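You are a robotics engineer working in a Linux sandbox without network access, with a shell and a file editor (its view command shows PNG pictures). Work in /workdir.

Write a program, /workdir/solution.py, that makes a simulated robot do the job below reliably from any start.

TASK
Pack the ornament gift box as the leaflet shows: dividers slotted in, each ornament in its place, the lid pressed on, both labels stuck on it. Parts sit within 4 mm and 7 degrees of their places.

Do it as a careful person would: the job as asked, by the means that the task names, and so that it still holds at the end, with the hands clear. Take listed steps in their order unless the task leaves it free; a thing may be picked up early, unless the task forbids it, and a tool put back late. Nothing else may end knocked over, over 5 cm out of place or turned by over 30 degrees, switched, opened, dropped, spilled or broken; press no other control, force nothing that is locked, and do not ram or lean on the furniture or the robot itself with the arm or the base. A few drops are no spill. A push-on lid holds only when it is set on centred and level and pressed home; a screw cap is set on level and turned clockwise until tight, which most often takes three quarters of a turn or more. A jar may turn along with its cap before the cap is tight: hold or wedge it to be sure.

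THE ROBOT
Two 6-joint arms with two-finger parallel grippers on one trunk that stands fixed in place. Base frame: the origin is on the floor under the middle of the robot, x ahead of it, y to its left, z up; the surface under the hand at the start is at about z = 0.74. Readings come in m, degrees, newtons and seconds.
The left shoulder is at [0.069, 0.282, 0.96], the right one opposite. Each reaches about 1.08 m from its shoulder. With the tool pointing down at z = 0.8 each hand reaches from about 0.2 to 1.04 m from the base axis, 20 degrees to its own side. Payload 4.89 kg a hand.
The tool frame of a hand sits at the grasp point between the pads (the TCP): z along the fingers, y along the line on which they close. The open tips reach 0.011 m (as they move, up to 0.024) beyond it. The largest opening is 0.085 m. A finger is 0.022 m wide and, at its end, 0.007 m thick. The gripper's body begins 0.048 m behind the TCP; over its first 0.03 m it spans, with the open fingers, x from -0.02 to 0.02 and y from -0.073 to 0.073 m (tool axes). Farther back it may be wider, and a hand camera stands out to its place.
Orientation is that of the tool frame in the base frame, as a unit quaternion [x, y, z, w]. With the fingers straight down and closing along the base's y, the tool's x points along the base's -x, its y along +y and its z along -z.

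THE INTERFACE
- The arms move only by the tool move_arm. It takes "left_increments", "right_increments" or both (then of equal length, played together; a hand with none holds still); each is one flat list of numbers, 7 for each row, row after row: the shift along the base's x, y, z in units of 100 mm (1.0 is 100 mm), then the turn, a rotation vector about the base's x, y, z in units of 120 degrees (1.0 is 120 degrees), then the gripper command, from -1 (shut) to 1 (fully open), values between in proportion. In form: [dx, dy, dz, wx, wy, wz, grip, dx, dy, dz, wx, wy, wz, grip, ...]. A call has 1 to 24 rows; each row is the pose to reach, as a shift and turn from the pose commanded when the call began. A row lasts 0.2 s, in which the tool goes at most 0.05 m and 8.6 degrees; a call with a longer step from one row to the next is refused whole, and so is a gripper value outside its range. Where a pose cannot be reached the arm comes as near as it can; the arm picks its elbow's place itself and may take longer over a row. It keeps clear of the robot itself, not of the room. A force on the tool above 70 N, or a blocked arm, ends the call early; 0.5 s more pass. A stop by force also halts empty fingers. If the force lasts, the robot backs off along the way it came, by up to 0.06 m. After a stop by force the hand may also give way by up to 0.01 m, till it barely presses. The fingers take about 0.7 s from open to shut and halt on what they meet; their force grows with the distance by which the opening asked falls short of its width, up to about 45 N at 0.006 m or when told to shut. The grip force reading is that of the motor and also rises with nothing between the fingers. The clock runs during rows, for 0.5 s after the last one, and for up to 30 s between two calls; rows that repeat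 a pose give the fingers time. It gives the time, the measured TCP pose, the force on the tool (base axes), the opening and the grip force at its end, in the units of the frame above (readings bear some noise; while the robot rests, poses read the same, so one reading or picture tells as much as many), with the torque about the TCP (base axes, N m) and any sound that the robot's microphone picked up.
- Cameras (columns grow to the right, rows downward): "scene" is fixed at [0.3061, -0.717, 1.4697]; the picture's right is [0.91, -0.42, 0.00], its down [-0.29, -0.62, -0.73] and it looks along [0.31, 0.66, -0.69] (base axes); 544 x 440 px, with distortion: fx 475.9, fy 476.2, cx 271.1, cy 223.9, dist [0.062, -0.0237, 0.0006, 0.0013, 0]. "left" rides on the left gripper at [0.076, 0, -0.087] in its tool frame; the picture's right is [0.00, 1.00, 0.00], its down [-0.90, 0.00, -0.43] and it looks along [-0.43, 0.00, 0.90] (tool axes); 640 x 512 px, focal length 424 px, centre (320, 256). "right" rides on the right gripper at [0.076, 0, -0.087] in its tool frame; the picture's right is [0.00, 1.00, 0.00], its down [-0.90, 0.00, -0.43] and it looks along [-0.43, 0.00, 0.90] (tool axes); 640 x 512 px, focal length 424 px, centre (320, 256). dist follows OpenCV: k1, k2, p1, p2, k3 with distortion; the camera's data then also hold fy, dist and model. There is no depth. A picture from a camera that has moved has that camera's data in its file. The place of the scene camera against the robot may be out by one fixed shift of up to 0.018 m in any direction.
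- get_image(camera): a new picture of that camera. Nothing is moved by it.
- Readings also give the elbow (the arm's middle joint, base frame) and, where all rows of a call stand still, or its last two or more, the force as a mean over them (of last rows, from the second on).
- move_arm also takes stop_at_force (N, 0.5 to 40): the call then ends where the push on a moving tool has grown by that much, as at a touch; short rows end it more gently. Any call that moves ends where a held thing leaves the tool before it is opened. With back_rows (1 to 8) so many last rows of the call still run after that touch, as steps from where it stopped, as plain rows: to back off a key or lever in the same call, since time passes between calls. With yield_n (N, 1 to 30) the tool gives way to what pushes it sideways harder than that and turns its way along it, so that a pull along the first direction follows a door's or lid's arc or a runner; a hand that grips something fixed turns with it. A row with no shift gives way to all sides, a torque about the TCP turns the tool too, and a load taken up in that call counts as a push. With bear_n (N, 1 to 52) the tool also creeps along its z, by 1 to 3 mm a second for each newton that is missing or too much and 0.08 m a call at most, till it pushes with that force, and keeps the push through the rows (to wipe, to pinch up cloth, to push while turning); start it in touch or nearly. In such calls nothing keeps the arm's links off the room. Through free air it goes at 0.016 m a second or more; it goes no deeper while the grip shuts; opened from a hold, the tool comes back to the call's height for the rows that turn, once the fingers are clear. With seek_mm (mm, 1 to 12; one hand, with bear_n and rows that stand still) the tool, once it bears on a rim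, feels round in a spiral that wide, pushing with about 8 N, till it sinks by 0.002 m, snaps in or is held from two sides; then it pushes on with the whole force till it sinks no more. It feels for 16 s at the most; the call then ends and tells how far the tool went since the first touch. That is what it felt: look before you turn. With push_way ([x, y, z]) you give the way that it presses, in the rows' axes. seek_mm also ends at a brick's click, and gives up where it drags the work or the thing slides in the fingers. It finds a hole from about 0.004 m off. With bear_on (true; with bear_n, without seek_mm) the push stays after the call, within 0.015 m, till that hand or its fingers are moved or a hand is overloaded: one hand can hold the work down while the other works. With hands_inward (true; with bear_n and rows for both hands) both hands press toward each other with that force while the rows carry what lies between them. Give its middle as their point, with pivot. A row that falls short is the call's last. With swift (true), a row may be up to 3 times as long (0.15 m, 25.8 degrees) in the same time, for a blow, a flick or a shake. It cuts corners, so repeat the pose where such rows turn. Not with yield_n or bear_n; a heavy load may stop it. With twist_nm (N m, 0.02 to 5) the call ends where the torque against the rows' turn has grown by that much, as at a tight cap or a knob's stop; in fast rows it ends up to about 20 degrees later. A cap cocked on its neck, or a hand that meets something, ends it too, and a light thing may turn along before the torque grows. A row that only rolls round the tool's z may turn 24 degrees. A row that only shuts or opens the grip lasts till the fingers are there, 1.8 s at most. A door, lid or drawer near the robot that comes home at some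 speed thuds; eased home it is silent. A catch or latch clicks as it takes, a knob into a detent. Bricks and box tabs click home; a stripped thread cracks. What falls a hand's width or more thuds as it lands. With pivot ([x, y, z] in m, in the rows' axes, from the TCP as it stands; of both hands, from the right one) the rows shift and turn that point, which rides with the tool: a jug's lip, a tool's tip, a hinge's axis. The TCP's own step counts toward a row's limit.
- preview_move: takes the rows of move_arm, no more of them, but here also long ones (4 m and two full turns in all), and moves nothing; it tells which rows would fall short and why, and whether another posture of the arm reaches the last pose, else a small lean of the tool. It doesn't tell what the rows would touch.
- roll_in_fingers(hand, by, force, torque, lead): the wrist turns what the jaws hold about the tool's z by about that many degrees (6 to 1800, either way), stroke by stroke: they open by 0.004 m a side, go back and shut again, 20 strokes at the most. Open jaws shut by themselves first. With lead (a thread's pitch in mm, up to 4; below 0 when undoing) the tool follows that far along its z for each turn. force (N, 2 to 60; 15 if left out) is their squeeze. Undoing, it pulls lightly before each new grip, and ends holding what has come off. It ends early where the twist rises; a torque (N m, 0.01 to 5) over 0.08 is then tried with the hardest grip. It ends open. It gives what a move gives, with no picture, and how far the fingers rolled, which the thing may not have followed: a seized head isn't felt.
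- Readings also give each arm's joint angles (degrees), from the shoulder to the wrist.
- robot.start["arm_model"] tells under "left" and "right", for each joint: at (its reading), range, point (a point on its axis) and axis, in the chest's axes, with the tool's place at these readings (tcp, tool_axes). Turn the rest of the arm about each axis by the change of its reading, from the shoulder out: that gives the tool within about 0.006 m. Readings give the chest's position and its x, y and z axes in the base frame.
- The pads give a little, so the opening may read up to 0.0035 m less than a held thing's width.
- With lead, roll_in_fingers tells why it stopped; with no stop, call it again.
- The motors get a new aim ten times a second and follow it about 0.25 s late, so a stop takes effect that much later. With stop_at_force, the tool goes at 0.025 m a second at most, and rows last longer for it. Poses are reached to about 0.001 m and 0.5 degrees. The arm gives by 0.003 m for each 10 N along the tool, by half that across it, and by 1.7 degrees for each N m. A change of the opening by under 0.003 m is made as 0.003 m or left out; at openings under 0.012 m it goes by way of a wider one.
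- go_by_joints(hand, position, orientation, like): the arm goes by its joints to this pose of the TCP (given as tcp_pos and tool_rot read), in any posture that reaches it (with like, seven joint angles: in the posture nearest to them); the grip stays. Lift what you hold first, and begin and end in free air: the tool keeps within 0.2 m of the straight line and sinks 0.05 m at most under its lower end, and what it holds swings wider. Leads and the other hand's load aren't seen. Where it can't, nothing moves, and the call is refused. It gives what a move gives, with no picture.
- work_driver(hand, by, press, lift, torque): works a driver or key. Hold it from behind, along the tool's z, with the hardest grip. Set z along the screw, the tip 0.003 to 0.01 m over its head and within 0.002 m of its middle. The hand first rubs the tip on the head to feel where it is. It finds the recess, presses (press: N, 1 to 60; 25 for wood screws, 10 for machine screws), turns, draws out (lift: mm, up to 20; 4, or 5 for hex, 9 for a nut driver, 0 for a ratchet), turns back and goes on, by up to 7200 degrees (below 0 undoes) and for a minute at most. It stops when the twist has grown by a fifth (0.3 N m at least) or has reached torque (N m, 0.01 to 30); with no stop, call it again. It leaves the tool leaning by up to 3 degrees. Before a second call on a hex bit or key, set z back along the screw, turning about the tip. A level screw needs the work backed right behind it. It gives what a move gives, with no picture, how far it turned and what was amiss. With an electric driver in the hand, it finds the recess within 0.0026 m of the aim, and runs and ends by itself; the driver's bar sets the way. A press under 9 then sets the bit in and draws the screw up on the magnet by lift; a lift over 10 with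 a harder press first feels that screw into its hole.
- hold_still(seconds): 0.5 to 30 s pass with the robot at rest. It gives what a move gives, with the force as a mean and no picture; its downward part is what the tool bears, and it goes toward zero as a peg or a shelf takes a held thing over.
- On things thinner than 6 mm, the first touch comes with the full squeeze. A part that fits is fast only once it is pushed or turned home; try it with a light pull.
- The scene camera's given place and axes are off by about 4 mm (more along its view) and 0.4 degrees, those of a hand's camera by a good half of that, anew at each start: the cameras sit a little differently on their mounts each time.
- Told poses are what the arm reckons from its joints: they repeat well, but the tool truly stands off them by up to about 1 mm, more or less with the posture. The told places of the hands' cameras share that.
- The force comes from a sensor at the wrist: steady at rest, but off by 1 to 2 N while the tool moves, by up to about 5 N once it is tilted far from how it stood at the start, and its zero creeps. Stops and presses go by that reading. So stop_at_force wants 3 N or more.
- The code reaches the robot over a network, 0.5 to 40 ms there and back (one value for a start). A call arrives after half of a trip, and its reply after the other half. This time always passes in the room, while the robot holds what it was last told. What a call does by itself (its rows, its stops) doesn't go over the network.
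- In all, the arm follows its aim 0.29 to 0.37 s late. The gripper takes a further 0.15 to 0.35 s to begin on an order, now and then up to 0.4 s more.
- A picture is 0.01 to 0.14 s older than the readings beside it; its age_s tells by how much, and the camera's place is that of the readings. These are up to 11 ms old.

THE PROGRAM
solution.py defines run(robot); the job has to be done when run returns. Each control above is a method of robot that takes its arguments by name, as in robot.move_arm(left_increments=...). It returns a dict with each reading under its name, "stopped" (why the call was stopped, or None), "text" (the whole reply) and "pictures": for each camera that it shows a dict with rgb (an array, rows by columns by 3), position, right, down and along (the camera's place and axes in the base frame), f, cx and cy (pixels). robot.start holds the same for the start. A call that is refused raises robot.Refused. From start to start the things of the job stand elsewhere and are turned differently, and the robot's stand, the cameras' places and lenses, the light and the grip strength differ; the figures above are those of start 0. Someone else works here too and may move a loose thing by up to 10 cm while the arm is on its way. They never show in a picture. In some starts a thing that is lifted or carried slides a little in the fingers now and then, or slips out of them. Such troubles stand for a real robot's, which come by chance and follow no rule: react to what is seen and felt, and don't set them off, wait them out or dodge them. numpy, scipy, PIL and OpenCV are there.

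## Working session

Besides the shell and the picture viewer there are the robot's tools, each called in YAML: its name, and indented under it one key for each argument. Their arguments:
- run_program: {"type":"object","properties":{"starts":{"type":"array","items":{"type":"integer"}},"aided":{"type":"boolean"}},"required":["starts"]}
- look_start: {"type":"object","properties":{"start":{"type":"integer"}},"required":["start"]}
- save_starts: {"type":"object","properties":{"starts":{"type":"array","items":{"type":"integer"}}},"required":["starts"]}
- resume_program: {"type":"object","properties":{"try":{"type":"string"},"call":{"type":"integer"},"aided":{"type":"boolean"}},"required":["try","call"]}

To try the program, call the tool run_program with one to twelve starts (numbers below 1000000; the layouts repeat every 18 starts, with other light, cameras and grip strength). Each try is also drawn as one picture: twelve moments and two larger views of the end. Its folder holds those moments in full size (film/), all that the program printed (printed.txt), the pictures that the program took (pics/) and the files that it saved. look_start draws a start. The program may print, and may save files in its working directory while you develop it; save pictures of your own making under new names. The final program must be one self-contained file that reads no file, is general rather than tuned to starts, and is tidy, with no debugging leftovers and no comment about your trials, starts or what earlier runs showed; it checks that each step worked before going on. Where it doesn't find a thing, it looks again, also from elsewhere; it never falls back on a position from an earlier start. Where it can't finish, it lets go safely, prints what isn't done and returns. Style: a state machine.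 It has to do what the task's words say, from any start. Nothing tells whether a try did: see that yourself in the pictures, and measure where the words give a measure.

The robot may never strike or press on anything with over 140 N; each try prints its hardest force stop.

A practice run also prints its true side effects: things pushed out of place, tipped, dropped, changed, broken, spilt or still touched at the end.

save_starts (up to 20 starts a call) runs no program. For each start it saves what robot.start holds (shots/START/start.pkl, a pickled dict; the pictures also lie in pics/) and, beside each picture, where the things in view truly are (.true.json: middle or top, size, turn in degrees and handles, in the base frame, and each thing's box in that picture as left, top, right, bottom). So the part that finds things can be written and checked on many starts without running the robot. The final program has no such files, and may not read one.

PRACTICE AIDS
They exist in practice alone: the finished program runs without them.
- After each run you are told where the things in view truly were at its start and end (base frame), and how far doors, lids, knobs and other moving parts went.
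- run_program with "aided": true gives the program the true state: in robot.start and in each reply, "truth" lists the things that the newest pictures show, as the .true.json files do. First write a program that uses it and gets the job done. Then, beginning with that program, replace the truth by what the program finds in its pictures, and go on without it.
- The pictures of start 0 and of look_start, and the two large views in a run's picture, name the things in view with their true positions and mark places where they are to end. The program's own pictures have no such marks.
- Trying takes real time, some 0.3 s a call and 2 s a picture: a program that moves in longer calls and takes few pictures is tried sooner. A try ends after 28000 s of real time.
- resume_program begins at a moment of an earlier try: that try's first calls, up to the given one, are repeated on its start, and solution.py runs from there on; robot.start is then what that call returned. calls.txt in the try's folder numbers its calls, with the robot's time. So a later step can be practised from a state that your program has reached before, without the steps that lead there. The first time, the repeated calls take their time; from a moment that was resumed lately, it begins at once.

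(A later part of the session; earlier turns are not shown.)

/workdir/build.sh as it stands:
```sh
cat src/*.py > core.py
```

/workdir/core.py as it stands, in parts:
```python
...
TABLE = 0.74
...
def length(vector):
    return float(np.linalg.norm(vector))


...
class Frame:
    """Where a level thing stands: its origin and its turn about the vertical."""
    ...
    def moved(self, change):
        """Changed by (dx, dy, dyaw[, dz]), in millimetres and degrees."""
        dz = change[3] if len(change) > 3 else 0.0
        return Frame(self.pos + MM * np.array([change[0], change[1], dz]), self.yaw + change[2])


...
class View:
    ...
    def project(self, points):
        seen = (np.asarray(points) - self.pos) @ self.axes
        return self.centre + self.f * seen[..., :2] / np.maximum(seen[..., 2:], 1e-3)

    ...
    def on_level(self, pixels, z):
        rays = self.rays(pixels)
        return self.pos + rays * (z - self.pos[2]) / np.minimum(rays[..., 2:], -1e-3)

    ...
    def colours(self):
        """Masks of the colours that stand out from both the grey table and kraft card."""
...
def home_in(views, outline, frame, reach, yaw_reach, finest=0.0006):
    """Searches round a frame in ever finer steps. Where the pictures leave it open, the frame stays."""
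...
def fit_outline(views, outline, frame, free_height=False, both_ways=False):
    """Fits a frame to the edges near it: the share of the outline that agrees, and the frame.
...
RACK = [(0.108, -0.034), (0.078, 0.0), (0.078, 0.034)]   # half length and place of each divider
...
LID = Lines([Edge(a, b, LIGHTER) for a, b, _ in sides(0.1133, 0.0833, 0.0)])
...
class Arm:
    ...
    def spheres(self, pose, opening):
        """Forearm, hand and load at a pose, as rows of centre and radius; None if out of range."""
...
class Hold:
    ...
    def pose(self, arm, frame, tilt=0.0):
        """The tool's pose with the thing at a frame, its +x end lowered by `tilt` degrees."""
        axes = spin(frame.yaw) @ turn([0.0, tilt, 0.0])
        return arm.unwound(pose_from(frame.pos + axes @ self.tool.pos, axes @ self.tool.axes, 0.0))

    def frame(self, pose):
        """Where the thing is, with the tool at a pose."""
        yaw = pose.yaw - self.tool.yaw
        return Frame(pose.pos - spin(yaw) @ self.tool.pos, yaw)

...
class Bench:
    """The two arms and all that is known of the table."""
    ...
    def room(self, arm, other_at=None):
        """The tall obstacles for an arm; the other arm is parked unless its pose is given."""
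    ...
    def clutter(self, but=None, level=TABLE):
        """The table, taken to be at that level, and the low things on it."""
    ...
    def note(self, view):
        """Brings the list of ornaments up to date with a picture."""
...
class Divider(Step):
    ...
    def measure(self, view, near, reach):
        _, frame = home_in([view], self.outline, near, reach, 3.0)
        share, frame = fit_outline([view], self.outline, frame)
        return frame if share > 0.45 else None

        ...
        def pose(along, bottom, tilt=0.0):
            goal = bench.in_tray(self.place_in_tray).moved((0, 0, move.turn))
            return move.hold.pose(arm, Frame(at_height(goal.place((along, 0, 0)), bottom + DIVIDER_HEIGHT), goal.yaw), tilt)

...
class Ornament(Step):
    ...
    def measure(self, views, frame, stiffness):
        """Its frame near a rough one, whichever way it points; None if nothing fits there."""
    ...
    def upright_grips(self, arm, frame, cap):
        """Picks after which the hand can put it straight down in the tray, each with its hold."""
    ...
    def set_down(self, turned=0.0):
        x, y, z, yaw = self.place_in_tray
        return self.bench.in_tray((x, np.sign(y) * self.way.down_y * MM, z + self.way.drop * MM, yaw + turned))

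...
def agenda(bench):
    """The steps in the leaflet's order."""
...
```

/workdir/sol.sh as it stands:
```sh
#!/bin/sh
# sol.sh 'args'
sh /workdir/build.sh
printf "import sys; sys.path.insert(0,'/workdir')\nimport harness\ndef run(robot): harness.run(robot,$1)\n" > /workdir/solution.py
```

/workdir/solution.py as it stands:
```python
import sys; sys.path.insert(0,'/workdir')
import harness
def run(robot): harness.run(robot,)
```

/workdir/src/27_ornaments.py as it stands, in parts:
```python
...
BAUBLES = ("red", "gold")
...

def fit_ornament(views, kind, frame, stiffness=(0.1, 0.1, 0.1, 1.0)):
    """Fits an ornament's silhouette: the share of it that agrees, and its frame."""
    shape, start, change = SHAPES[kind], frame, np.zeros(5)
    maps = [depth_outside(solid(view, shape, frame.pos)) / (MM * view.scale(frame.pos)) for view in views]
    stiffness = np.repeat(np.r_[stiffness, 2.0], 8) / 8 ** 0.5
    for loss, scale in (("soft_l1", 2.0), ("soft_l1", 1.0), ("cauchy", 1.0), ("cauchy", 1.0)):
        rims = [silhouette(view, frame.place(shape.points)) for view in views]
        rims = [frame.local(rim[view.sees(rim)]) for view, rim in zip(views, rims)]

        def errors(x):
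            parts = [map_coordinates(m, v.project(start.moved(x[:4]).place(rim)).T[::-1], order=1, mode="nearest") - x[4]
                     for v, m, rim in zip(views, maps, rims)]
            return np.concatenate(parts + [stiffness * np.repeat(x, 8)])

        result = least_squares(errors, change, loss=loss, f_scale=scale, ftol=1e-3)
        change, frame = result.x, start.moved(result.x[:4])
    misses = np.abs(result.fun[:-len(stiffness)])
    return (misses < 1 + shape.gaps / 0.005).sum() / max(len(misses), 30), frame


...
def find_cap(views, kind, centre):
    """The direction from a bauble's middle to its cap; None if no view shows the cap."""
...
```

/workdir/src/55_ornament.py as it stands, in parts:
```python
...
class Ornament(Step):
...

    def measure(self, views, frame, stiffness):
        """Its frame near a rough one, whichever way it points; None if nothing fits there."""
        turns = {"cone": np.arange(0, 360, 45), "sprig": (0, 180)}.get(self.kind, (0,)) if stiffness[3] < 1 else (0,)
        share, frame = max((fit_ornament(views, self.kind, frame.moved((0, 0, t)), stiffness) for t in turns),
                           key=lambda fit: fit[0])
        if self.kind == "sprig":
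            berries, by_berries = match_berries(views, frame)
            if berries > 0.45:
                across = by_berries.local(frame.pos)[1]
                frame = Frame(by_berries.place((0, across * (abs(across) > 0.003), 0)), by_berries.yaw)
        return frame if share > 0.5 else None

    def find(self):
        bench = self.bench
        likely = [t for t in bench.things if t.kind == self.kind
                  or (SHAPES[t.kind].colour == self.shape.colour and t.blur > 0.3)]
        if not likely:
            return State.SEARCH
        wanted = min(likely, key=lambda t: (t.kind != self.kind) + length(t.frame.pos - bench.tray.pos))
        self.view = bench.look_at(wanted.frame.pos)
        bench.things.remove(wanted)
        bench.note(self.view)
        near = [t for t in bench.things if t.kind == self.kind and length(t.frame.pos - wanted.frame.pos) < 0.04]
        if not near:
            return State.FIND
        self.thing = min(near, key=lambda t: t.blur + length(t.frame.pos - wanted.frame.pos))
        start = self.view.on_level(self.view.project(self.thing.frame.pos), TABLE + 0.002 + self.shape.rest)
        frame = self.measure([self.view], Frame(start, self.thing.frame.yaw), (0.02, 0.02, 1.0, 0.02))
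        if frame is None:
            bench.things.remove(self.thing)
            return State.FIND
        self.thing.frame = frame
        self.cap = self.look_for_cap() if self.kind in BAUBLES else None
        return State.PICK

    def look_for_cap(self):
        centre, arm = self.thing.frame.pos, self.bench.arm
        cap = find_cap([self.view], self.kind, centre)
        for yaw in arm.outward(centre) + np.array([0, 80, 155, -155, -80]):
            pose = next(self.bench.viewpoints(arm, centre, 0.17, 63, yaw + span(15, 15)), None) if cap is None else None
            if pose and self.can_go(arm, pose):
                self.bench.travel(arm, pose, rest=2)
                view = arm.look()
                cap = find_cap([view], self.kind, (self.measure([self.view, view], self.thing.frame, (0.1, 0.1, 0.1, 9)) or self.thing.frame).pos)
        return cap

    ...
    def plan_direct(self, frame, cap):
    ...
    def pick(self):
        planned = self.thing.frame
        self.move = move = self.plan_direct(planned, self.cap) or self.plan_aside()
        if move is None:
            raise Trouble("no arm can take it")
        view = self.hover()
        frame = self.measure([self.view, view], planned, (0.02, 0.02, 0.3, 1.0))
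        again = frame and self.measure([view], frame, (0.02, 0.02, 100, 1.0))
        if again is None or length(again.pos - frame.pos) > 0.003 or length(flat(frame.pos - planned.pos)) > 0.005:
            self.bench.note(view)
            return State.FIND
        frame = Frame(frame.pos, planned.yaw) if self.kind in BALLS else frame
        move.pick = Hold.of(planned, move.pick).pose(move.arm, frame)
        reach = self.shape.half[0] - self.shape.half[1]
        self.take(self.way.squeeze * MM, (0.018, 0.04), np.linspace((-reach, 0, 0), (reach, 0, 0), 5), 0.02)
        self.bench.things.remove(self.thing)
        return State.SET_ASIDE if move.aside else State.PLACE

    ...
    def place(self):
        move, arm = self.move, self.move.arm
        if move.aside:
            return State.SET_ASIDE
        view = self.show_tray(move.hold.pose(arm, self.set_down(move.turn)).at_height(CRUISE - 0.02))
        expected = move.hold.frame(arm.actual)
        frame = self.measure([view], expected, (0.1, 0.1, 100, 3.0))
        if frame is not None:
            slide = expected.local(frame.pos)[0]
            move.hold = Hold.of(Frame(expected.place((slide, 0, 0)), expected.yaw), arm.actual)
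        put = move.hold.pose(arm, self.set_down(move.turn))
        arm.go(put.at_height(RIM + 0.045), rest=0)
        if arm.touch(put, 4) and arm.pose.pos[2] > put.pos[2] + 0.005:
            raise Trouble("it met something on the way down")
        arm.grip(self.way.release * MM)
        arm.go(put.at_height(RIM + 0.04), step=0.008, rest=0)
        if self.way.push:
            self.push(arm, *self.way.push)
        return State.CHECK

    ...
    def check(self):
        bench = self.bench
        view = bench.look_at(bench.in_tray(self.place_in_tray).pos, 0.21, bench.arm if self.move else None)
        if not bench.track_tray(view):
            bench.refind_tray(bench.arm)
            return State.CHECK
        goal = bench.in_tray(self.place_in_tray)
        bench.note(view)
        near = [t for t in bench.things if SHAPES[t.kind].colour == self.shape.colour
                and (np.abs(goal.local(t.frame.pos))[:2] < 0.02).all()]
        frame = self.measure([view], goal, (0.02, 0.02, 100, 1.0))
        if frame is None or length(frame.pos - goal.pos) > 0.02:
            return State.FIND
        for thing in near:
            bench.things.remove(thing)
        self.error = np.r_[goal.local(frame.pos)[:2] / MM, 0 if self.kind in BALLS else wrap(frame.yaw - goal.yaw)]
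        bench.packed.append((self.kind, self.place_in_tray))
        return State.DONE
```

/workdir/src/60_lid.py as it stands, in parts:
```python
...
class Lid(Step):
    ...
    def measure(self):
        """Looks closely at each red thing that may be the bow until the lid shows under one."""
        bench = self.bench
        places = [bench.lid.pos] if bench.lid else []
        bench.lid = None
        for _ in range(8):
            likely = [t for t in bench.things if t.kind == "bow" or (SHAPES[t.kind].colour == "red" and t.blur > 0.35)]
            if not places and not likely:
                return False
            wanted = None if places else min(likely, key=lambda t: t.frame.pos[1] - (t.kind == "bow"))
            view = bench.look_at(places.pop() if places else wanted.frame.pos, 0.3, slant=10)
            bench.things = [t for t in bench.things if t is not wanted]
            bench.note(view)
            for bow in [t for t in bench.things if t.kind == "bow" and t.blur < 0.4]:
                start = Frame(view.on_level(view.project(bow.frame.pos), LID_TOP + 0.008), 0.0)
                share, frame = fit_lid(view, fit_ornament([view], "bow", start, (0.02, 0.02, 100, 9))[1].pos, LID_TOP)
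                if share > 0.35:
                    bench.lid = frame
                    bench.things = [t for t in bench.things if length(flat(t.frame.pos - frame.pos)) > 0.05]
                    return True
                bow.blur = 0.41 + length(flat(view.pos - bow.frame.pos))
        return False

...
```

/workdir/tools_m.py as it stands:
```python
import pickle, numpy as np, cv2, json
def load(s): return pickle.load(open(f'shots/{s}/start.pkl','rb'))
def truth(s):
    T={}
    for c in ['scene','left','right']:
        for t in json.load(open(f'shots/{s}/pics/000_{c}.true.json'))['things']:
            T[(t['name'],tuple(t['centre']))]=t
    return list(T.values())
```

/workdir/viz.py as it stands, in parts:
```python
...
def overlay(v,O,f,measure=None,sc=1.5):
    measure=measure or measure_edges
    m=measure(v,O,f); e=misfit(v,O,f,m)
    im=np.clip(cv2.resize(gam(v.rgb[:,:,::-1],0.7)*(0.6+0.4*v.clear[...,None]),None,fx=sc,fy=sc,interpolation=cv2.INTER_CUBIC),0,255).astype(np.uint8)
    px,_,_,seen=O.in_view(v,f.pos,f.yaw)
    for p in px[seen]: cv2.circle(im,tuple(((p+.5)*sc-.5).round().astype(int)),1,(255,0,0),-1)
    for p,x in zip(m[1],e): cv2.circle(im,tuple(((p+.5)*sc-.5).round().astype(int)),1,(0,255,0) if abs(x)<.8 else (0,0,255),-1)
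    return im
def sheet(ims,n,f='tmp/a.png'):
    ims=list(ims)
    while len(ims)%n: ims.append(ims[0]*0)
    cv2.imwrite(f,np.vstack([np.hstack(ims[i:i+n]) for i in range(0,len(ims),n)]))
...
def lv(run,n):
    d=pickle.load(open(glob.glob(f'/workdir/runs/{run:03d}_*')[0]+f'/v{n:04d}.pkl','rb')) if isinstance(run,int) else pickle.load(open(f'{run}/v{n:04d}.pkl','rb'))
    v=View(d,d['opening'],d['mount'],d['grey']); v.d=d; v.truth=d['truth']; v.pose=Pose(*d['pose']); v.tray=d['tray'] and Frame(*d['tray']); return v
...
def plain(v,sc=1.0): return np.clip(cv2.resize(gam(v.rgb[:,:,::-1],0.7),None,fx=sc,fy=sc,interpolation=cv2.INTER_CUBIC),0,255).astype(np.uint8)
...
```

run_program:
  starts: [6,7]
  aided: true

```text
start 6: the program ran to its end; ended at 2422 s after 1095 calls; force stops 0; side effects: none; picture: runs/043_start6/film.png
truly, at the start (base frame, m): large kraft tray middle [0.63, -0.041, 0.762], turned -10.0 degrees; long divider middle [0.838, -0.016, 0.764], turned -90.0 degrees; short divider middle [0.872, -0.016, 0.764], turned -90.0 degrees; short divider middle [0.906, -0.016, 0.764], turned -90.0 degrees; red bauble middle [0.571, 0.378, 0.76], turned 68.0 degrees; red bauble middle [0.657, 0.098, 0.76], turned 83.0 degrees; gold bauble middle [0.706, 0.23, 0.764], turned -105.0 degrees; gold bauble middle [0.502, 0.184, 0.76], turned -94.0 degrees; red yarn ball middle [0.761, 0.09, 0.756], turned -51.0 degrees; red yarn ball middle [0.559, 0.272, 0.756], turned -1.0 degrees; gilded pine cone middle [0.773, 0.32, 0.759], turned 180.0 degrees; gilded pine cone middle [0.773, 0.2, 0.759], turned 0.0 degrees; berry sprig middle [0.858, 0.456, 0.754], turned -62.0 degrees; cinnamon bundle middle [0.842, 0.33, 0.756], turned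 -92.0 degrees; berry sprig middle [0.828, 0.198, 0.758], turned 0.0 degrees; cinnamon bundle middle [0.993, 0.295, 0.752], turned 132.0 degrees
truly, at the end (base frame, m): large kraft tray middle [0.63, -0.041, 0.762], turned -10.0 degrees; long divider middle [0.631, -0.041, 0.762], turned 170.0 degrees; short divider middle [0.574, -0.031, 0.762], turned -100.0 degrees; short divider middle [0.687, -0.051, 0.762], turned -100.0 degrees; red bauble middle [0.571, 0.378, 0.76], turned 68.0 degrees; red bauble middle [0.514, 0.17, 0.76], turned -111.0 degrees; gold bauble middle [0.706, 0.23, 0.764], turned -105.0 degrees; gold bauble middle [0.485, -0.22, 0.76], turned -86.0 degrees; red yarn ball middle [0.707, -0.079, 0.76], turned 78.0 degrees; red yarn ball middle [0.551, -0.001, 0.76], turned 2.0 degrees; gilded pine cone middle [0.773, 0.32, 0.759], turned 180.0 degrees; gilded pine cone middle [0.773, 0.2, 0.759], turned 0.0 degrees; berry sprig middle [0.634, -0.023, 0.759], turned -100.0 degrees; cinnamon bundle middle [0.617, -0.1, 0.756], turned -10.0 degrees; berry sprig middle [0.625, -0.064, 0.758], turned -100.0 degrees; cinnamon bundle middle [0.637, 0.016, 0.756], turned 171.0 degrees
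 set_aside>find @881 cpu 0
   find>pick @883 cpu 0
   pick>set_aside @891 cpu 1 left lean 0 yaw -0 open 51 w 34.9 ASIDE
   set_aside>find @896 cpu 0
   find>pick @898 cpu 0
   pick>set_aside @906 cpu 1 left lean 0 yaw 0 open 51 w 34.9 ASIDE
   set_aside>find @911 cpu 0
#12 the first cinnamon bundle  @911 t=2082
   find>pick @913 cpu 0
   pick>place @920 cpu 0 left lean 0 yaw -92 open 42 w 28.1 
   place>check @933 cpu 1 trayerr [0.2 0.  0.2]
   check>done @935 cpu 0 err [ 2.3  0.3 -0. ] trayerr [-0.8  0.4  0.2] TRUE [   2.6   -0.  -180. ] tilt 0
#13 the second cinnamon bundle  @935 t=2128
   find>pick @937 cpu 0
   pick>set_aside @945 cpu 1 left lean 12 yaw 133 open 42 w 28.1 ASIDE
   set_aside>find @951 cpu 0
   find>pick @953 cpu 0
   pick>place @961 cpu 0 left lean 0 yaw -2 open 42 w 28.1 
   place>check @974 cpu 1 trayerr [-1.   0.1  0.4]
   check>done @976 cpu 0 err [-2.2 -3.3  0. ] trayerr [-0.2  0.9  0.2] TRUE [  -2.8   -4.  -179. ] tilt 0
#14 the first berry sprig  @976 t=2216
   find>pick @978 cpu 0
   pick>place @986 cpu 0 left lean 0 yaw 89 open 36 w 24.1 
   place>check @992 cpu 0 trayerr [-0.1  0.8  0.3]
   check>done @994 cpu 0 err [ 1.   1.7 -0.5] trayerr [-0.2  0.8  0.3] TRUE [0.9 1.8 0. ] tilt 0
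#15 the second berry sprig  @994 t=2247
   find>pick @996 cpu 0
   pick>set_aside @1003 cpu 1 left lean 12 yaw -153 open 44 w 26.3 ASIDE
   set_aside>find @1007 cpu 0
   find>find @1009 cpu 0
   find>pick @1011 cpu 0
   pick>place @1019 cpu 0 left lean 0 yaw -36 open 44 w 25.6 
   place>check @1026 cpu 0 trayerr [-0.4  0.4  0.3]
   check>done @1028 cpu 0 err [ 3.5 -4.6  0. ] trayerr [ 0.  -0.4  0.3] TRUE [   0.8   -3.3 -180. ] tilt 105
#16 the lid  @1028 t=2313
   find>pick @1032 cpu 1
   pick>find @1034 cpu 0 right lean 0 yaw -1 open 60 w 85.3 
   find>pick @1036 cpu 1
   pick>find @1038 cpu 0 right lean 0 yaw -0 open 60 w 85.3 
   find>pick @1040 cpu 1
   pick>find @1042 cpu 0 right lean 0 yaw -1 open 60 w 85.3 
   find>search @1044 cpu 0
   search>find @1061 cpu 2
   find>search @1061 cpu 0
   search>find @1078 cpu 2
   find>search @1078 cpu 0
   search>find @1095 cpu 2
   find>search @1095 cpu 0
Not done: the first pine cone (no arm can take it); the second pine cone (no arm can take it); the first gold bauble (it was not found); the second gold bauble (it was not found); the first red bauble (it was not found); the second red bauble (it was not found); the lid (it was not found); the price label; the caution label
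calls 1095 pics 207 t 2421.8

start 7: the program ran to its end; ended at 2100 s after 987 calls; force stops 0; side effects: none; picture: runs/043_start7/film.png
truly, at the start (base frame, m): large kraft tray middle [0.67, 0.025, 0.762], turned -90.0 degrees; long divider middle [0.794, 0.014, 0.764], turned -95.0 degrees; short divider middle [0.828, 0.011, 0.764], turned -95.0 degrees; short divider middle [0.862, 0.009, 0.764], turned -95.0 degrees; red bauble middle [0.493, 0.402, 0.76], turned -143.0 degrees; red bauble middle [0.663, 0.25, 0.766], turned -90.0 degrees; gold bauble middle [0.409, 0.154, 0.76], turned -32.0 degrees; gold bauble middle [0.643, 0.189, 0.764], turned -60.0 degrees; red yarn ball middle [0.824, 0.358, 0.76], turned 122.0 degrees; red yarn ball middle [0.831, 0.427, 0.76], turned 52.0 degrees; gilded pine cone middle [0.723, 0.37, 0.759], turned 180.0 degrees; gilded pine cone middle [0.723, 0.25, 0.759], turned 0.0 degrees; berry sprig middle [0.527, 0.071, 0.754], turned 9.0 degrees; cinnamon bundle middle [0.737, 0.506, 0.752], turned 39.0 degrees; berry sprig middle [0.817, 0.24, 0.758], turned 97.0 degrees; cinnamon bundle middle [0.994, 0.297, 0.752], turned 141.0 degrees
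truly, at the end (base frame, m): large kraft tray middle [0.664, 0.022, 0.762], turned -91.0 degrees; long divider middle [0.664, 0.021, 0.762], turned -91.0 degrees; short divider middle [0.665, 0.079, 0.762], turned 178.0 degrees; short divider middle [0.663, -0.037, 0.762], turned 179.0 degrees; red bauble middle [0.493, 0.402, 0.76], turned -143.0 degrees; red bauble middle [0.402, 0.079, 0.76], turned -132.0 degrees; gold bauble middle [0.522, 0.23, 0.76], turned 80.0 degrees; gold bauble middle [0.727, 0.109, 0.763], turned 164.0 degrees; red yarn ball middle [0.691, 0.105, 0.76], turned 27.0 degrees; red yarn ball middle [0.636, -0.064, 0.76], turned -40.0 degrees; gilded pine cone middle [0.723, 0.37, 0.76], turned 180.0 degrees; gilded pine cone middle [0.723, 0.251, 0.76], turned 0.0 degrees; berry sprig middle [0.645, 0.017, 0.758], turned 179.0 degrees; cinnamon bundle middle [0.724, 0.022, 0.756], turned -91.0 degrees; berry sprig middle [0.683, 0.025, 0.758], turned -1.0 degrees; cinnamon bundle middle [0.607, 0.023, 0.756], turned 88.0 degrees
] tilt 0
#13 the second cinnamon bundle  @793 t=1701
   find>pick @795 cpu 0
   pick>place @802 cpu 0 left lean 0 yaw 38 open 42 w 28.0 
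   place>check @813 cpu 0 trayerr [ 0.6 -0.4  0.4]
   check>check @819 cpu 2 trayerr [ 0.6 -0.7  0.2] TRUE [-2.  -0.4  1. ] tilt 0
   check>done @821 cpu 0 err [-1.3 -0.6  0. ] trayerr [ 0.8 -0.7  0.3] TRUE [-2.  -0.4  1. ] tilt 0
#14 the first berry sprig  @821 t=1757
   find>pick @823 cpu 0
the first berry sprig: no arm can take it
   recover>check @823 cpu 0
   check>find @825 cpu 0 trayerr [ 0.5 -0.7  0.3]
   find>pick @827 cpu 0
   pick>find @829 cpu 0 left lean 0 yaw -82 open 44 w 84.8 
   find>pick @831 cpu 0
   pick>find @833 cpu 0 left lean 0 yaw -83 open 44 w 84.8 
   find>pick @835 cpu 0
the first berry sprig: no arm can take it
   recover>check @835 cpu 0
   check>find @837 cpu 0 trayerr [ 0.4 -0.7  0.3]
   find>pick @839 cpu 0
   pick>find @841 cpu 0 left lean 0 yaw -82 open 44 w 84.8 
   find>pick @843 cpu 0
   pick>find @845 cpu 0 left lean 0 yaw -82 open 44 w 84.8 
   find>pick @847 cpu 0
   pick>place @854 cpu 0 left lean 0 yaw -83 open 44 w 25.2 
   place>check @861 cpu 0 trayerr [ 0.3 -0.7  0.3]
   check>done @863 cpu 0 err [-5.3 -2.1 -0.5] trayerr [ 0.5 -1.3  0.3] TRUE [-6.  -2.7  1. ] tilt 0
#15 the second berry sprig  @863 t=1871
   find>pick @865 cpu 0
   pick>place @872 cpu 0 left lean 0 yaw 6 open 44 w 25.6 
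   place>check @878 cpu 0 trayerr [ 0.6 -1.2  0.3]
   check>done @880 cpu 0 err [-3.5 -3.6 -1. ] trayerr [ 0.3 -0.4  0.3] TRUE [-4.  -3.7  1. ] tilt 0
#16 the lid  @880 t=1900
   find>pick @883 cpu 1
   pick>find @885 cpu 0 right lean 0 yaw -9 open 60 w 84.8 
   find>pick @887 cpu 1
   pick>place @894 cpu 0 right lean 0 yaw -8 open 60 w 38.8 
      heard 905 snap
   place>check @908 cpu 1 trayerr [0.  1.1 0.3]
   check>done @910 cpu 0 trayerr [0.1 0.6 0.3]
#17 the price label  @910 t=1947
   find>pick @912 cpu 0
   pick>place @919 cpu 0 right lean 45 yaw 87 open 26 w 0.4 
   place>check @945 cpu 1 trayerr [ 0.8 -0.6  0.6]
   check>done @948 cpu 0 trayerr [-0.2  0.4  0.6]
#18 the caution label  @948 t=2022
   find>pick @950 cpu 0
   pick>place @957 cpu 0 right lean 45 yaw 87 open 26 w 0.4 
   place>check @982 cpu 1 trayerr [-0.7 -0.2  0.4]
   check>done @985 cpu 0 trayerr [ 1.3 -2.1  1.4]
Not done: the second pine cone (no arm can look there); the second gold bauble (it was not found); the first red bauble (it was not found); the second red bauble (it was not found)
calls 987 pics 176 t 2099.8
```

```bash
cd /workdir; grep -v "^   find>pick" runs/043_start6/printed.txt | cut -c1-150 | sed -n 1,75p
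```

```text
#0 looking over the table  @0 t=0
   find>check @17 cpu 16
   check>done @38 cpu 15 [-1.3  1.5  0.6 -0.   0.1  0.1] [-0.8  0.1 -3.6  0.1 -0.  -0. ] lid Frame(pos=array([ 0.8, -0.3,  0.8]), yaw=np.float64(89.05
#1 the long divider  @38 t=92
   pick>place @47 cpu 0 right lean 0 yaw 90 open 18 w 2.9 
   place>check @60 cpu 1 trayerr [-1.   0.   0.2]
   check>done @68 cpu 0 trayerr [-1.3 -0.4  0.1]
#2 the first short divider  @68 t=143
   pick>place @78 cpu 0 right lean 0 yaw 90 open 18 w 2.9 
   place>check @88 cpu 0 trayerr [-1.3 -1.1  0.1]
   check>done @96 cpu 0 trayerr [-1.5 -0.8  0.2]
#3 the second short divider  @96 t=194
   pick>place @107 cpu 0 left lean 15 yaw -90 open 18 w 2.9 
   place>check @117 cpu 0 trayerr [-0.5 -0.   0.3]
   check>done @125 cpu 0 trayerr [0.  0.6 0.2]
#4 the first pine cone  @125 t=247
the first pine cone: no arm can take it
   recover>check @127 cpu 0
   check>find @129 cpu 0 trayerr [0.3 0.6 0.2]
the first pine cone: no arm can take it
   recover>check @131 cpu 0
   check>find @133 cpu 0 trayerr [0.4 0.6 0.1]
the first pine cone: no arm can take it
   recover>check @135 cpu 0
   check>find @137 cpu 0 trayerr [0.3 0.5 0.1]
the first pine cone: no arm can take it
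   recover>check @139 cpu 0
   check>find @141 cpu 0 trayerr [0.4 0.9 0.1]
the first pine cone: no arm can take it
#5 the second pine cone  @143 t=280
the second pine cone: no arm can take it
   recover>check @145 cpu 0
   check>find @147 cpu 0 trayerr [0.3 0.9 0.2]
the second pine cone: no arm can take it
   recover>check @149 cpu 0
   check>find @151 cpu 0 trayerr [0.5 0.9 0.2]
the second pine cone: no arm can take it
   recover>check @153 cpu 0
   check>find @155 cpu 0 trayerr [0.5 1.1 0.2]
the second pine cone: no arm can take it
   recover>check @157 cpu 0
   check>find @159 cpu 0 trayerr [0.4 1.1 0.2]
the second pine cone: no arm can take it
#6 the first yarn ball  @161 t=310
      ! 170 stopped in row 1 (left hand): the held thing left the tool; the commanded pose is now the  w 28.1
      ! 171 stopped in row 5 (left hand): the held thing left the tool; the commanded pose is now the  w 28.8
   pick>place @172 cpu 0 left lean 0 yaw -30 open 49 w 25.6 
the first yarn ball: it has slipped out of the fingers
   recover>check @173 cpu 0
   check>find @175 cpu 0 trayerr [0.  0.5 0.2]
   pick>place @184 cpu 0 left lean 0 yaw -15 open 49 w 27.4 
   place>check @194 cpu 0 trayerr [0.1 0.8 0.2]
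   check>done @196 cpu 0 err [ 0.  -0.1  0. ] trayerr [0.  0.7 0.2] TRUE [   0.6    0.1 -168. ] tilt 36
#7 the second yarn ball  @196 t=371
   find>search @196 cpu 0
   search>find @213 cpu 2
      ! 221 stopped in row 2 (left hand): the held thing left the tool; the commanded pose is now the  w 30.2
   pick>place @222 cpu 0 left lean 0 yaw -30 open 49 w 27.4 
   place>check @232 cpu 0 trayerr [0.5 1.2 0.1]
   check>done @234 cpu 0 err [-1.5 -0.5  0. ] trayerr [0.2 0.3 0.2] TRUE [-2.4 -0.4 88. ] tilt 16
#8 the first gold bauble  @234 t=442
   pick>set_aside @243 cpu 1 left lean 0 yaw 0 open 51 w 34.9 ASIDE
   set_aside>find @248 cpu 0
   pick>set_aside @258 cpu 8 left lean 0 yaw -0 open 51 w 34.9 ASIDE
   set_aside>find @263 cpu 0
   pick>set_aside @274 cpu 8 right lean 0 yaw -0 open 51 w 34.9 ASIDE
   set_aside>find @278 cpu 0
   pick>set_aside @287 cpu 8 right lean 0 yaw -0 open 51 w 34.6 ASIDE
   set_aside>find @291 cpu 0
   pick>set_aside @300 cpu 8 right lean 0 yaw 0 open 51 w 34.9 ASIDE
   set_aside>find @304 cpu 0
   pick>set_aside @313 cpu 8 right lean 0 yaw -0 open 51 w 34.6 ASIDE
   set_aside>find @317 cpu 0
   pick>set_aside @326 cpu 8 right lean 0 yaw 0 open 51 w 34.6 ASIDE
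   set_aside>find @330 cpu 0
```

```bash
cd /workdir && grep -v "^   find>pick" runs/043_start7/printed.txt | cut -c1-150 | sed -n 4,90p
```

```text
#1 the long divider  @38 t=89
   pick>place @47 cpu 0 right lean 0 yaw 85 open 18 w 2.8 
   place>check @60 cpu 1 trayerr [ 0.1  1.1 -0.2]
   check>done @68 cpu 0 trayerr [ 0.7  1.1 -0.3]
#2 the first short divider  @68 t=137
   pick>place @77 cpu 0 right lean 0 yaw 85 open 18 w 2.8 
   place>check @87 cpu 0 trayerr [ 0.7  1.1 -0.3]
   check>done @95 cpu 0 trayerr [-0.1  0.9 -0.7]
#3 the second short divider  @95 t=182
   pick>place @105 cpu 0 right lean 0 yaw 85 open 18 w 2.8 
   place>check @115 cpu 0 trayerr [0.1 0.9 0.3]
   check>done @123 cpu 0 trayerr [-0.2  0.9  0.2]
#4 the first pine cone  @123 t=232
the first pine cone: no arm can take it
   recover>check @126 cpu 0
   check>done @128 cpu 0 err [-15.4  -4.4   0. ] trayerr [0.2 0.1 0.3]
#5 the second pine cone  @128 t=243
the second pine cone: no arm can take it
   recover>check @130 cpu 0
   check>find @132 cpu 0 trayerr [ 0.7 -0.3  0.3]
   find>find @134 cpu 0
the second pine cone: no arm can look there
   recover>check @134 cpu 0
   check>find @136 cpu 0 trayerr [ 0.5 -0.4  0.3]
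the second pine cone: no arm can look there
   recover>check @136 cpu 0
   check>find @138 cpu 0 trayerr [ 0.6 -0.4  0.3]
the second pine cone: no arm can look there
   recover>check @138 cpu 0
   check>find @140 cpu 0 trayerr [ 0.6 -0.1  0.3]
the second pine cone: no arm can look there
#6 the first yarn ball  @140 t=260
the first yarn ball: the fingers closed to 22.8 mm
   recover>check @150 cpu 0
   check>find @152 cpu 0 trayerr [ 0.7 -0.1  0.3]
   pick>place @161 cpu 0 left lean 0 yaw -0 open 49 w 27.2 
   place>check @171 cpu 0 trayerr [ 1.  -0.3  0.3]
   check>done @173 cpu 0 err [0.1 0.1 0. ] trayerr [0.4 0.1 0.3] TRUE [ -0.    0.8 -61. ] tilt 16
#7 the second yarn ball  @173 t=319
   pick>place @182 cpu 0 left lean 0 yaw 0 open 49 w 27.2 
   place>check @192 cpu 0 trayerr [ 0.5 -0.3  0.4]
   check>done @194 cpu 0 err [ 1.5 -1.6  0. ] trayerr [ 0.5 -0.7 -0.6] TRUE [ 1.5 -2.7 51. ] tilt 16
#8 the first gold bauble  @194 t=361
   pick>place @204 cpu 0 left lean 49 yaw 61 open 51 w 34.8 
   place>check @211 cpu 0 trayerr [ 0.6 -0.1 -0.7]
   check>done @213 cpu 0 err [-2.2  0.4  0. ] trayerr [ 0.6 -0.  -0.6] TRUE [-0.1 -0.2 68. ] tilt 50
#9 the second gold bauble  @213 t=395
   pick>set_aside @222 cpu 7 left lean 0 yaw 0 open 51 w 34.8 ASIDE
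   set_aside>find @227 cpu 0
   pick>set_aside @237 cpu 1 left lean 0 yaw 0 open 51 w 34.8 ASIDE
   set_aside>find @242 cpu 0
   pick>set_aside @252 cpu 7 left lean 0 yaw -0 open 51 w 34.8 ASIDE
   set_aside>find @257 cpu 0
   pick>set_aside @267 cpu 1 left lean 0 yaw 0 open 51 w 34.8 ASIDE
   set_aside>find @272 cpu 0
   pick>set_aside @282 cpu 7 left lean 0 yaw 0 open 51 w 34.8 ASIDE
   set_aside>find @287 cpu 0
   pick>set_aside @297 cpu 8 left lean 0 yaw -0 open 51 w 34.8 ASIDE
   set_aside>find @302 cpu 0
   pick>set_aside @312 cpu 7 left lean 0 yaw 0 open 51 w 34.8 ASIDE
   set_aside>find @317 cpu 0
   pick>set_aside @327 cpu 1 left lean 0 yaw 0 open 51 w 34.8 ASIDE
   set_aside>find @332 cpu 0
   pick>set_aside @342 cpu 7 left lean 0 yaw -0 open 51 w 34.8 ASIDE
   set_aside>find @347 cpu 0
   pick>set_aside @357 cpu 8 left lean 0 yaw -0 open 51 w 34.8 ASIDE
   set_aside>find @362 cpu 0
   pick>set_aside @372 cpu 8 left lean 0 yaw -0 open 51 w 34.8 ASIDE
   set_aside>find @377 cpu 0
   pick>set_aside @387 cpu 8 left lean 0 yaw -0 open 51 w 34.8 ASIDE
   set_aside>find @392 cpu 0
#10 the first red bauble  @392 t=836
   pick>set_aside @402 cpu 1 left lean 0 yaw 0 open 51 w 34.8 ASIDE
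   set_aside>find @407 cpu 0
   pick>set_aside @417 cpu 1 left lean 0 yaw -0 open 51 w 34.8 ASIDE
   set_aside>find @422 cpu 0
   pick>set_aside @432 cpu 1 left lean 0 yaw -0 open 51 w 34.8 ASIDE
   set_aside>find @437 cpu 0
   pick>set_aside @447 cpu 1 left lean 0 yaw 0 open 51 w 34.8 ASIDE
   set_aside>find @452 cpu 0
   pick>set_aside @462 cpu 1 left lean 0 yaw -0 open 51 w 34.8 ASIDE
   set_aside>find @467 cpu 0
   pick>set_aside @477 cpu 1 left lean 0 yaw -0 open 51 w 34.8 ASIDE
   set_aside>find @482 cpu 0
   pick>set_aside @492 cpu 1 left lean 0 yaw -0 open 51 w 34.8 ASIDE
   set_aside>find @497 cpu 0
   pick>set_aside @507 cpu 1 left lean 0 yaw -0 open 51 w 34.8 ASIDE
```

```bash
cd /workdir && python3 - <<'E'
from viz import *
import os
for r in ('runs/043_start6','runs/043_start7'):
    for f in sorted(os.listdir(r)):
        if f.startswith('v0') and 120<int(f[1:5])<260:
            v=lv(r,int(f[1:5])); print(f[1:5],v.d['tag'][0][4:],v.d['tag'][1],end=' | ')
    print('\n')
ims=[plain(lv('runs/043_start6',127)),plain(lv('runs/043_start6',236)),plain(lv('runs/043_start7',128)),plain(lv('runs/043_start7',215))]
sheet(ims,2)
E
```

```text
0127 first pine cone find | 0129 first pine cone check | 0131 first pine cone find | 0133 first pine cone check | 0135 first pine cone find | 0137 first pine cone check | 0139 first pine cone find | 0141 first pine cone check | 0143 first pine cone find | 0145 second pine cone find | 0147 second pine cone check | 0149 second pine cone find | 0151 second pine cone check | 0153 second pine cone find | 0155 second pine cone check | 0157 second pine cone find | 0159 second pine cone check | 0161 second pine cone find | 0163 first yarn ball find | 0165 first yarn ball pick | 0175 first yarn ball check | 0177 first yarn ball find |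 0179 first yarn ball pick | 0186 first yarn ball place | 0196 first yarn ball check | 0200 second yarn ball search | 0203 second yarn ball search | 0205 second yarn ball search | 0208 second yarn ball search | 0210 second yarn ball search | 0212 second yarn ball search | 0215 second yarn ball find | 0217 second yarn ball pick | 0224 second yarn ball place | 0234 second yarn ball check | 0236 first gold bauble find | 0238 first gold bauble pick | 0250 first gold bauble find | 0253 first gold bauble pick | 

0126 first pine cone find | 0128 first pine cone check | 0130 second pine cone find | 0132 second pine cone check | 0134 second pine cone find | 0136 second pine cone check | 0138 second pine cone check | 0140 second pine cone check | 0142 first yarn ball find | 0144 first yarn ball pick | 0152 first yarn ball check | 0154 first yarn ball find | 0156 first yarn ball pick | 0163 first yarn ball place | 0173 first yarn ball check | 0175 second yarn ball find | 0177 second yarn ball pick | 0184 second yarn ball place | 0194 second yarn ball check | 0196 first gold bauble find | 0199 first gold bauble pick | 0207 first gold bauble place | 0213 first gold bauble check | 0215 second gold bauble find | 0217 second gold bauble pick | 0229 second gold bauble find | 0232 second gold bauble pick | 0244 second gold bauble find | 0247 second gold bauble pick | 0259 second gold bauble find | 
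```

View /workdir/tmp/a.png

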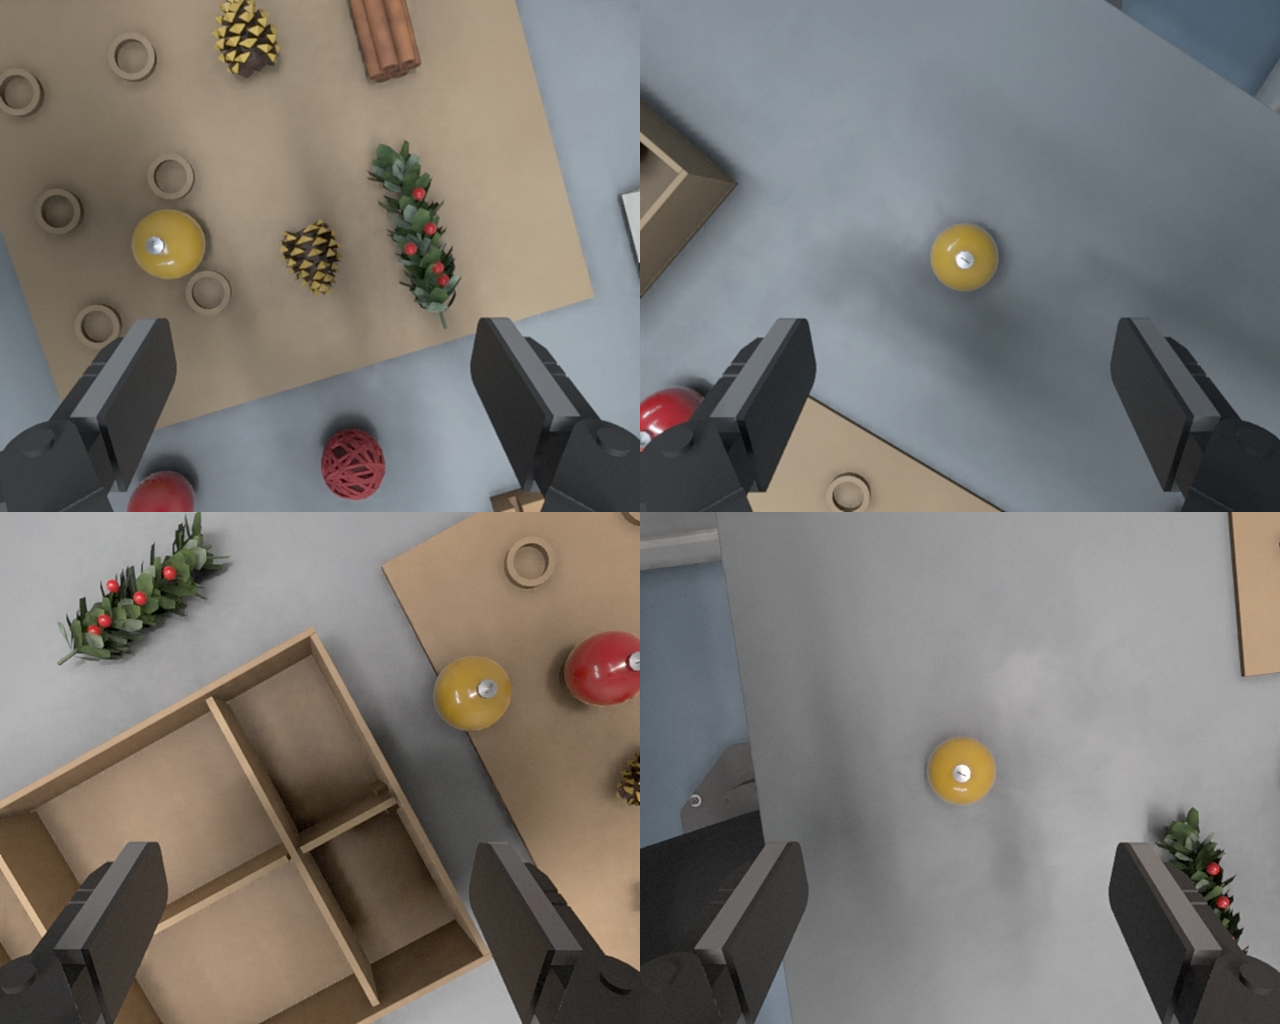

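```bash
cd /workdir && cat > off.py <<'E'
from viz import *
import tools_m
KIND={'red bauble':'red','gold bauble':'gold','red yarn ball':'yarn','gilded pine cone':'cone','berry sprig':'sprig','cinnamon bundle':'cinnamon'}
class Fake:
    def __init__(s,st=0): s.start=tools_m.load(st)
def bench(run,i):
    b=Bench(Fake()); d=pickle.load(open(f'{run}/state{i:02d}.pkl','rb')); d.pop('n')
    for n,(m,g,ask,p) in d.pop('arms').items(): a=b.arms[n]; a.mount,a.grey,a.asked=m,g,.085; a.pose=a.park
    b.arm=b.arms[d.pop('arm')]; b.racked=[r for r in RACK if r in d['racked']]; d.pop('racked'); b.__dict__.update(d)
    return b
def worst(blocks,sph):
    if sph is None: return None
    local = (sph[:, :3] - blocks[:, None, :3]) @ blocks[:, 3:12].reshape(-1, 3, 3)
    beyond = np.abs(local) - blocks[:, None, 12:15]
    d = np.linalg.norm(np.maximum(beyond, 0), axis=-1) + np.minimum(beyond.max(-1), 0)- blocks[:, 15:] - sph[:, 3]
    i,j=np.unravel_index(d.argmin(),d.shape); return round(d.min()*1000,1),'blk',blocks[i][[0,1,2,12,13,14,15]],'sph',j,sph[j]
E
cat > tmp/t.py <<'E'
import sys; sys.path.insert(0,'/workdir')
from off import *
R='runs/043_start6'
b=bench(R,4)
for t in b.things: print(t.kind,t.frame.pos,t.frame.yaw,round(t.blur,2))
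st=agenda(b)[4]; v=lv(R,127); b.note(v); print()
for t in b.things: print(t.kind,t.frame.pos,t.frame.yaw,round(t.blur,2))
st.thing=min([t for t in b.things if t.kind=='cone'],key=lambda t:t.frame.pos[1]); 
start=v.on_level(v.project(st.thing.frame.pos), TABLE + 0.002 + st.shape.rest)
f=st.measure([v],Frame(start,0),(0.02, 0.02, 1.0, 0.02)); print(f)
f=st.thing.frame=st.measure([v],Frame(start,0),(0.02, 0.02, 0.02, 0.02)); print(f)
for arm in b.arms.values():
  for pick,hold in st.upright_grips(arm,f,None):
    bl=np.vstack([b.room(arm),b.clutter(st.thing,max(TABLE,f.pos[2]-st.shape.rest))])
    print(arm.name,pick.yaw,worst(bl,arm.spheres(pick,.039)))
    put=hold.pose(arm,st.set_down()); print('  put',put.yaw,worst(b.room(arm),arm.spheres(put,.03)))
E
python3 tmp/t.py
```

```text
yarn [0.558 0.272 0.757] 0.0 0.48
red [0.57  0.378 0.757] 0.0 0.49
gold [0.502 0.184 0.757] 0.0 0.48
cinnamon [0.84  0.33  0.757] 90.0 0.46
cinnamon [0.99  0.294 0.757] 135.0 0.51
red [0.656 0.096 0.757] 0.0 0.5
gold [0.704 0.228 0.757] 0.0 0.46
cone [0.776 0.316 0.757] 0.0 0.45
cone [0.778 0.202 0.757] 0.0 0.46
sprig [0.86  0.456 0.757] 30.0 0.49
sprig [0.826 0.206 0.757] 90.0 0.47
yarn [0.762 0.09  0.757] 0.0 0.3

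yarn [0.558 0.272 0.757] 0.0 0.48
red [0.57  0.378 0.757] 0.0 0.49
gold [0.502 0.184 0.757] 0.0 0.48
cinnamon [0.84  0.33  0.757] 90.0 0.46
cinnamon [0.99  0.294 0.757] 135.0 0.51
red [0.656 0.096 0.757] 0.0 0.5
cone [0.776 0.316 0.757] 0.0 0.45
sprig [0.86  0.456 0.757] 30.0 0.49
yarn [0.762 0.091 0.757] 0.0 0.25
gold [0.704 0.229 0.757] 0.0 0.23
cone [0.778 0.203 0.757] 0.0 0.22
sprig [0.828 0.205 0.757] 90.0 0.22
Frame(pos=array([ 0.737,  0.13 , -0.596]), yaw=np.float64(0.12073321130135123))
Frame(pos=array([0.773, 0.199, 0.748]), yaw=np.float64(270.1814606603198))
left -89.81853933968021 (np.float64(3.0), 'blk', array([0.6  , 0.   , 0.639, 1.   , 1.   , 0.1  , 0.   ]), 'sph', np.int64(7), array([0.792, 0.192, 0.744, 0.002]))
  put -189.8401868523666 (np.float64(275.7), 'blk', array([0.6  , 1.113, 1.   , 1.   , 0.5  , 1.   , 0.   ]), 'sph', np.int64(0), array([0.292, 0.267, 1.281, 0.07 ]))
left 90.18146066031979 (np.float64(3.0), 'blk', array([0.6  , 0.   , 0.639, 1.   , 1.   , 0.1  , 0.   ]), 'sph', np.int64(7), array([0.753, 0.214, 0.744, 0.002]))
  put -9.840186852366578 (np.float64(275.7), 'blk', array([0.6  , 1.113, 1.   , 1.   , 0.5  , 1.   , 0.   ]), 'sph', np.int64(0), array([0.292, 0.267, 1.281, 0.07 ]))
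right -89.81853933968021 None
  put 170.1598131476334 (np.float64(299.1), 'blk', array([0.  , 0.  , 0.4 , 0.15, 0.6 , 0.41, 0.  ]), 'sph', np.int64(5), array([ 0.454, -0.1  ,  1.019,  0.07 ]))
right 90.18146066031976 None
  put -9.840186852366578 (np.float64(288.1), 'blk', array([0.  , 0.  , 0.4 , 0.15, 0.6 , 0.41, 0.  ]), 'sph', np.int64(116), array([ 0.465, -0.045,  0.877,  0.034]))
```

```bash
cd /workdir && python3 - <<'E'
p='src/27_ornaments.py'; s=open(p).read()
s=s.replace('''def fit_ornament(views, kind, frame, stiffness=(0.1, 0.1, 0.1, 1.0)):
    """Fits an ornament's silhouette: the share of it that agrees, and its frame."""''','''def fit_ornament(views, kind, frame, yaw_play=50.0, z_play=1.0):
    """Fits an ornament's silhouette: the share of it that agrees, and its frame.
    The plays tell by how many degrees and millimetres the given frame may be out."""''')
s=s.replace("stiffness = np.repeat(np.r_[stiffness, 2.0], 8) / 8 ** 0.5","stiffness = np.repeat([0.02, 0.02, 1 / yaw_play, 1 / z_play, 2.0], 8) / 8 ** 0.5")
open(p,'w').write(s)
p='src/55_ornament.py'; s=open(p).read()
s=s.replace('''    def measure(self, views, frame, stiffness):
        """Its frame near a rough one, whichever way it points; None if nothing fits there."""
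        turns = {"cone": np.arange(0, 360, 45), "sprig": (0, 180)}.get(self.kind, (0,)) if stiffness[3] < 1 else (0,)
        share, frame = max((fit_ornament(views, self.kind, frame.moved((0, 0, t)), stiffness) for t in turns),
                           key=lambda fit: fit[0])
''','''    def measure(self, views, frame, any_way=False, **plays):
        """Its frame near a rough one; None if nothing fits there."""
        turns = {"cone": np.arange(0, 360, 45), "sprig": (0, 180)}.get(self.kind, (0,)) if any_way else (0,)
        share, frame = max((fit_ornament(views, self.kind, frame.moved((0, 0, t)), **plays) for t in turns),
                           key=lambda fit: fit[0])
''')
s=s.replace("Frame(start, self.thing.frame.yaw), (0.02, 0.02, 1.0, 0.02))","Frame(start, self.thing.frame.yaw), True, z_play=0.3)")
s=s.replace("self.measure([self.view, view], self.thing.frame, (0.1, 0.1, 0.1, 9))","self.measure([self.view, view], self.thing.frame, z_play=10)")
s=s.replace("self.measure([self.view, view], planned, (0.02, 0.02, 0.3, 1.0))","self.measure([self.view, view], planned, z_play=3)")
s=s.replace("self.measure([view], frame, (0.02, 0.02, 100, 1.0))","self.measure([view], frame, z_play=0.01)")
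s=s.replace("self.measure([view], expected, (0.1, 0.1, 100, 3.0))","self.measure([view], expected, yaw_play=0.3, z_play=0.01)")
s=s.replace("self.measure([view], goal, (0.02, 0.02, 100, 1.0))","self.measure([view], goal, z_play=0.01)")
open(p,'w').write(s)
p='src/60_lid.py'; s=open(p).read()
s=s.replace('fit_ornament([view], "bow", start, (0.02, 0.02, 100, 9))','fit_ornament([view], "bow", start, z_play=0.01)')
open(p,'w').write(s)
E
sh build.sh
cat > tmp/t.py <<'E'
import sys; sys.path.insert(0,'/workdir')
from off import *
import time
for R,i,n in(('runs/043_start6',8,236),('runs/043_start7',9,215),('runs/043_start6',4,127),('runs/043_start7',4,126)):
    b=bench(R,i); st=agenda(b)[i]; v=st.view=lv(R,n); b.note(v)
    c=v.on_level(v.centre,.757)
    st.thing=min([t for t in b.things if t.kind==st.kind],key=lambda t:length(t.frame.pos-c)); 
    start=v.on_level(v.project(st.thing.frame.pos), TABLE + 0.002 + st.shape.rest)
    f=st.thing.frame=st.measure([v],Frame(start,0),True,z_play=.3); print(f)
    cap=find_cap([v],st.kind,f.pos) if st.kind in BAUBLES else None
    t=time.time(); m=st.plan_direct(f,cap); print(cap,m and (m.arm.name,m.pick),time.time()-t)
E
python3 tmp/t.py
cat > tmp/t2.py <<'E'
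import sys; sys.path.insert(0,'/workdir')
from off import *
R='runs/043_start6'
b=bench(R,16); print(b.lid); ims=[]
for n in (1032,1034):
    v=lv(R,n); f=home_in([v],LID,b.lid,.003,1.5)[1]; sh,f=fit_outline([v],LID,f); print(sh,f); ims.append(overlay(v,LID,f,sc=1))
v=lv('runs/043_start7',128); b=bench('runs/043_start7',4)
im=plain(v); im[v.colours['gold']]=(255,0,255); ims.append(im)
v=lv('runs/043_start7',948); ims.append(plain(v))
sheet(ims,2)
E
python3 tmp/t2.py
```

```text
Frame(pos=array([0.503, 0.184, 0.759]), yaw=np.float64(-0.7995236791111586))
[0. 0. 1.] ('left', Pose(pos=array([0.516, 0.176, 0.773]), yaw=-29.427061302316517, lean=array([-43.549,  24.566,   0.   ]))) 0.2476348876953125
Frame(pos=array([0.41 , 0.155, 0.759]), yaw=np.float64(0.8730356384397848))
[0.012 0.014 1.   ] ('left', Pose(pos=array([0.424, 0.147, 0.773]), yaw=-29.908976185524438, lean=array([-44.11 ,  24.029,   0.   ]))) 0.17875957489013672
Frame(pos=array([0.773, 0.199, 0.757]), yaw=np.float64(270.395665562677))
None ('left', Pose(pos=array([0.773, 0.203, 0.775]), yaw=90.39566556267695, lean=array([0., 0., 0.]))) 0.03494834899902344
Frame(pos=array([0.724, 0.251, 0.757]), yaw=np.float64(268.34307275407525))
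None ('left', Pose(pos=array([0.724, 0.255, 0.775]), yaw=88.34307275407525, lean=array([0., 0., 0.]))) 0.031072378158569336
Frame(pos=array([ 0.841, -0.33 ,  0.77 ]), yaw=np.float64(89.05806161716175))
0.5378787878787878 Frame(pos=array([ 0.842, -0.33 ,  0.77 ]), yaw=np.float64(88.84708466551561))
0.04310344827586207 Frame(pos=array([ 0.84, -0.33,  0.77]), yaw=np.float64(88.09749754322526))
```

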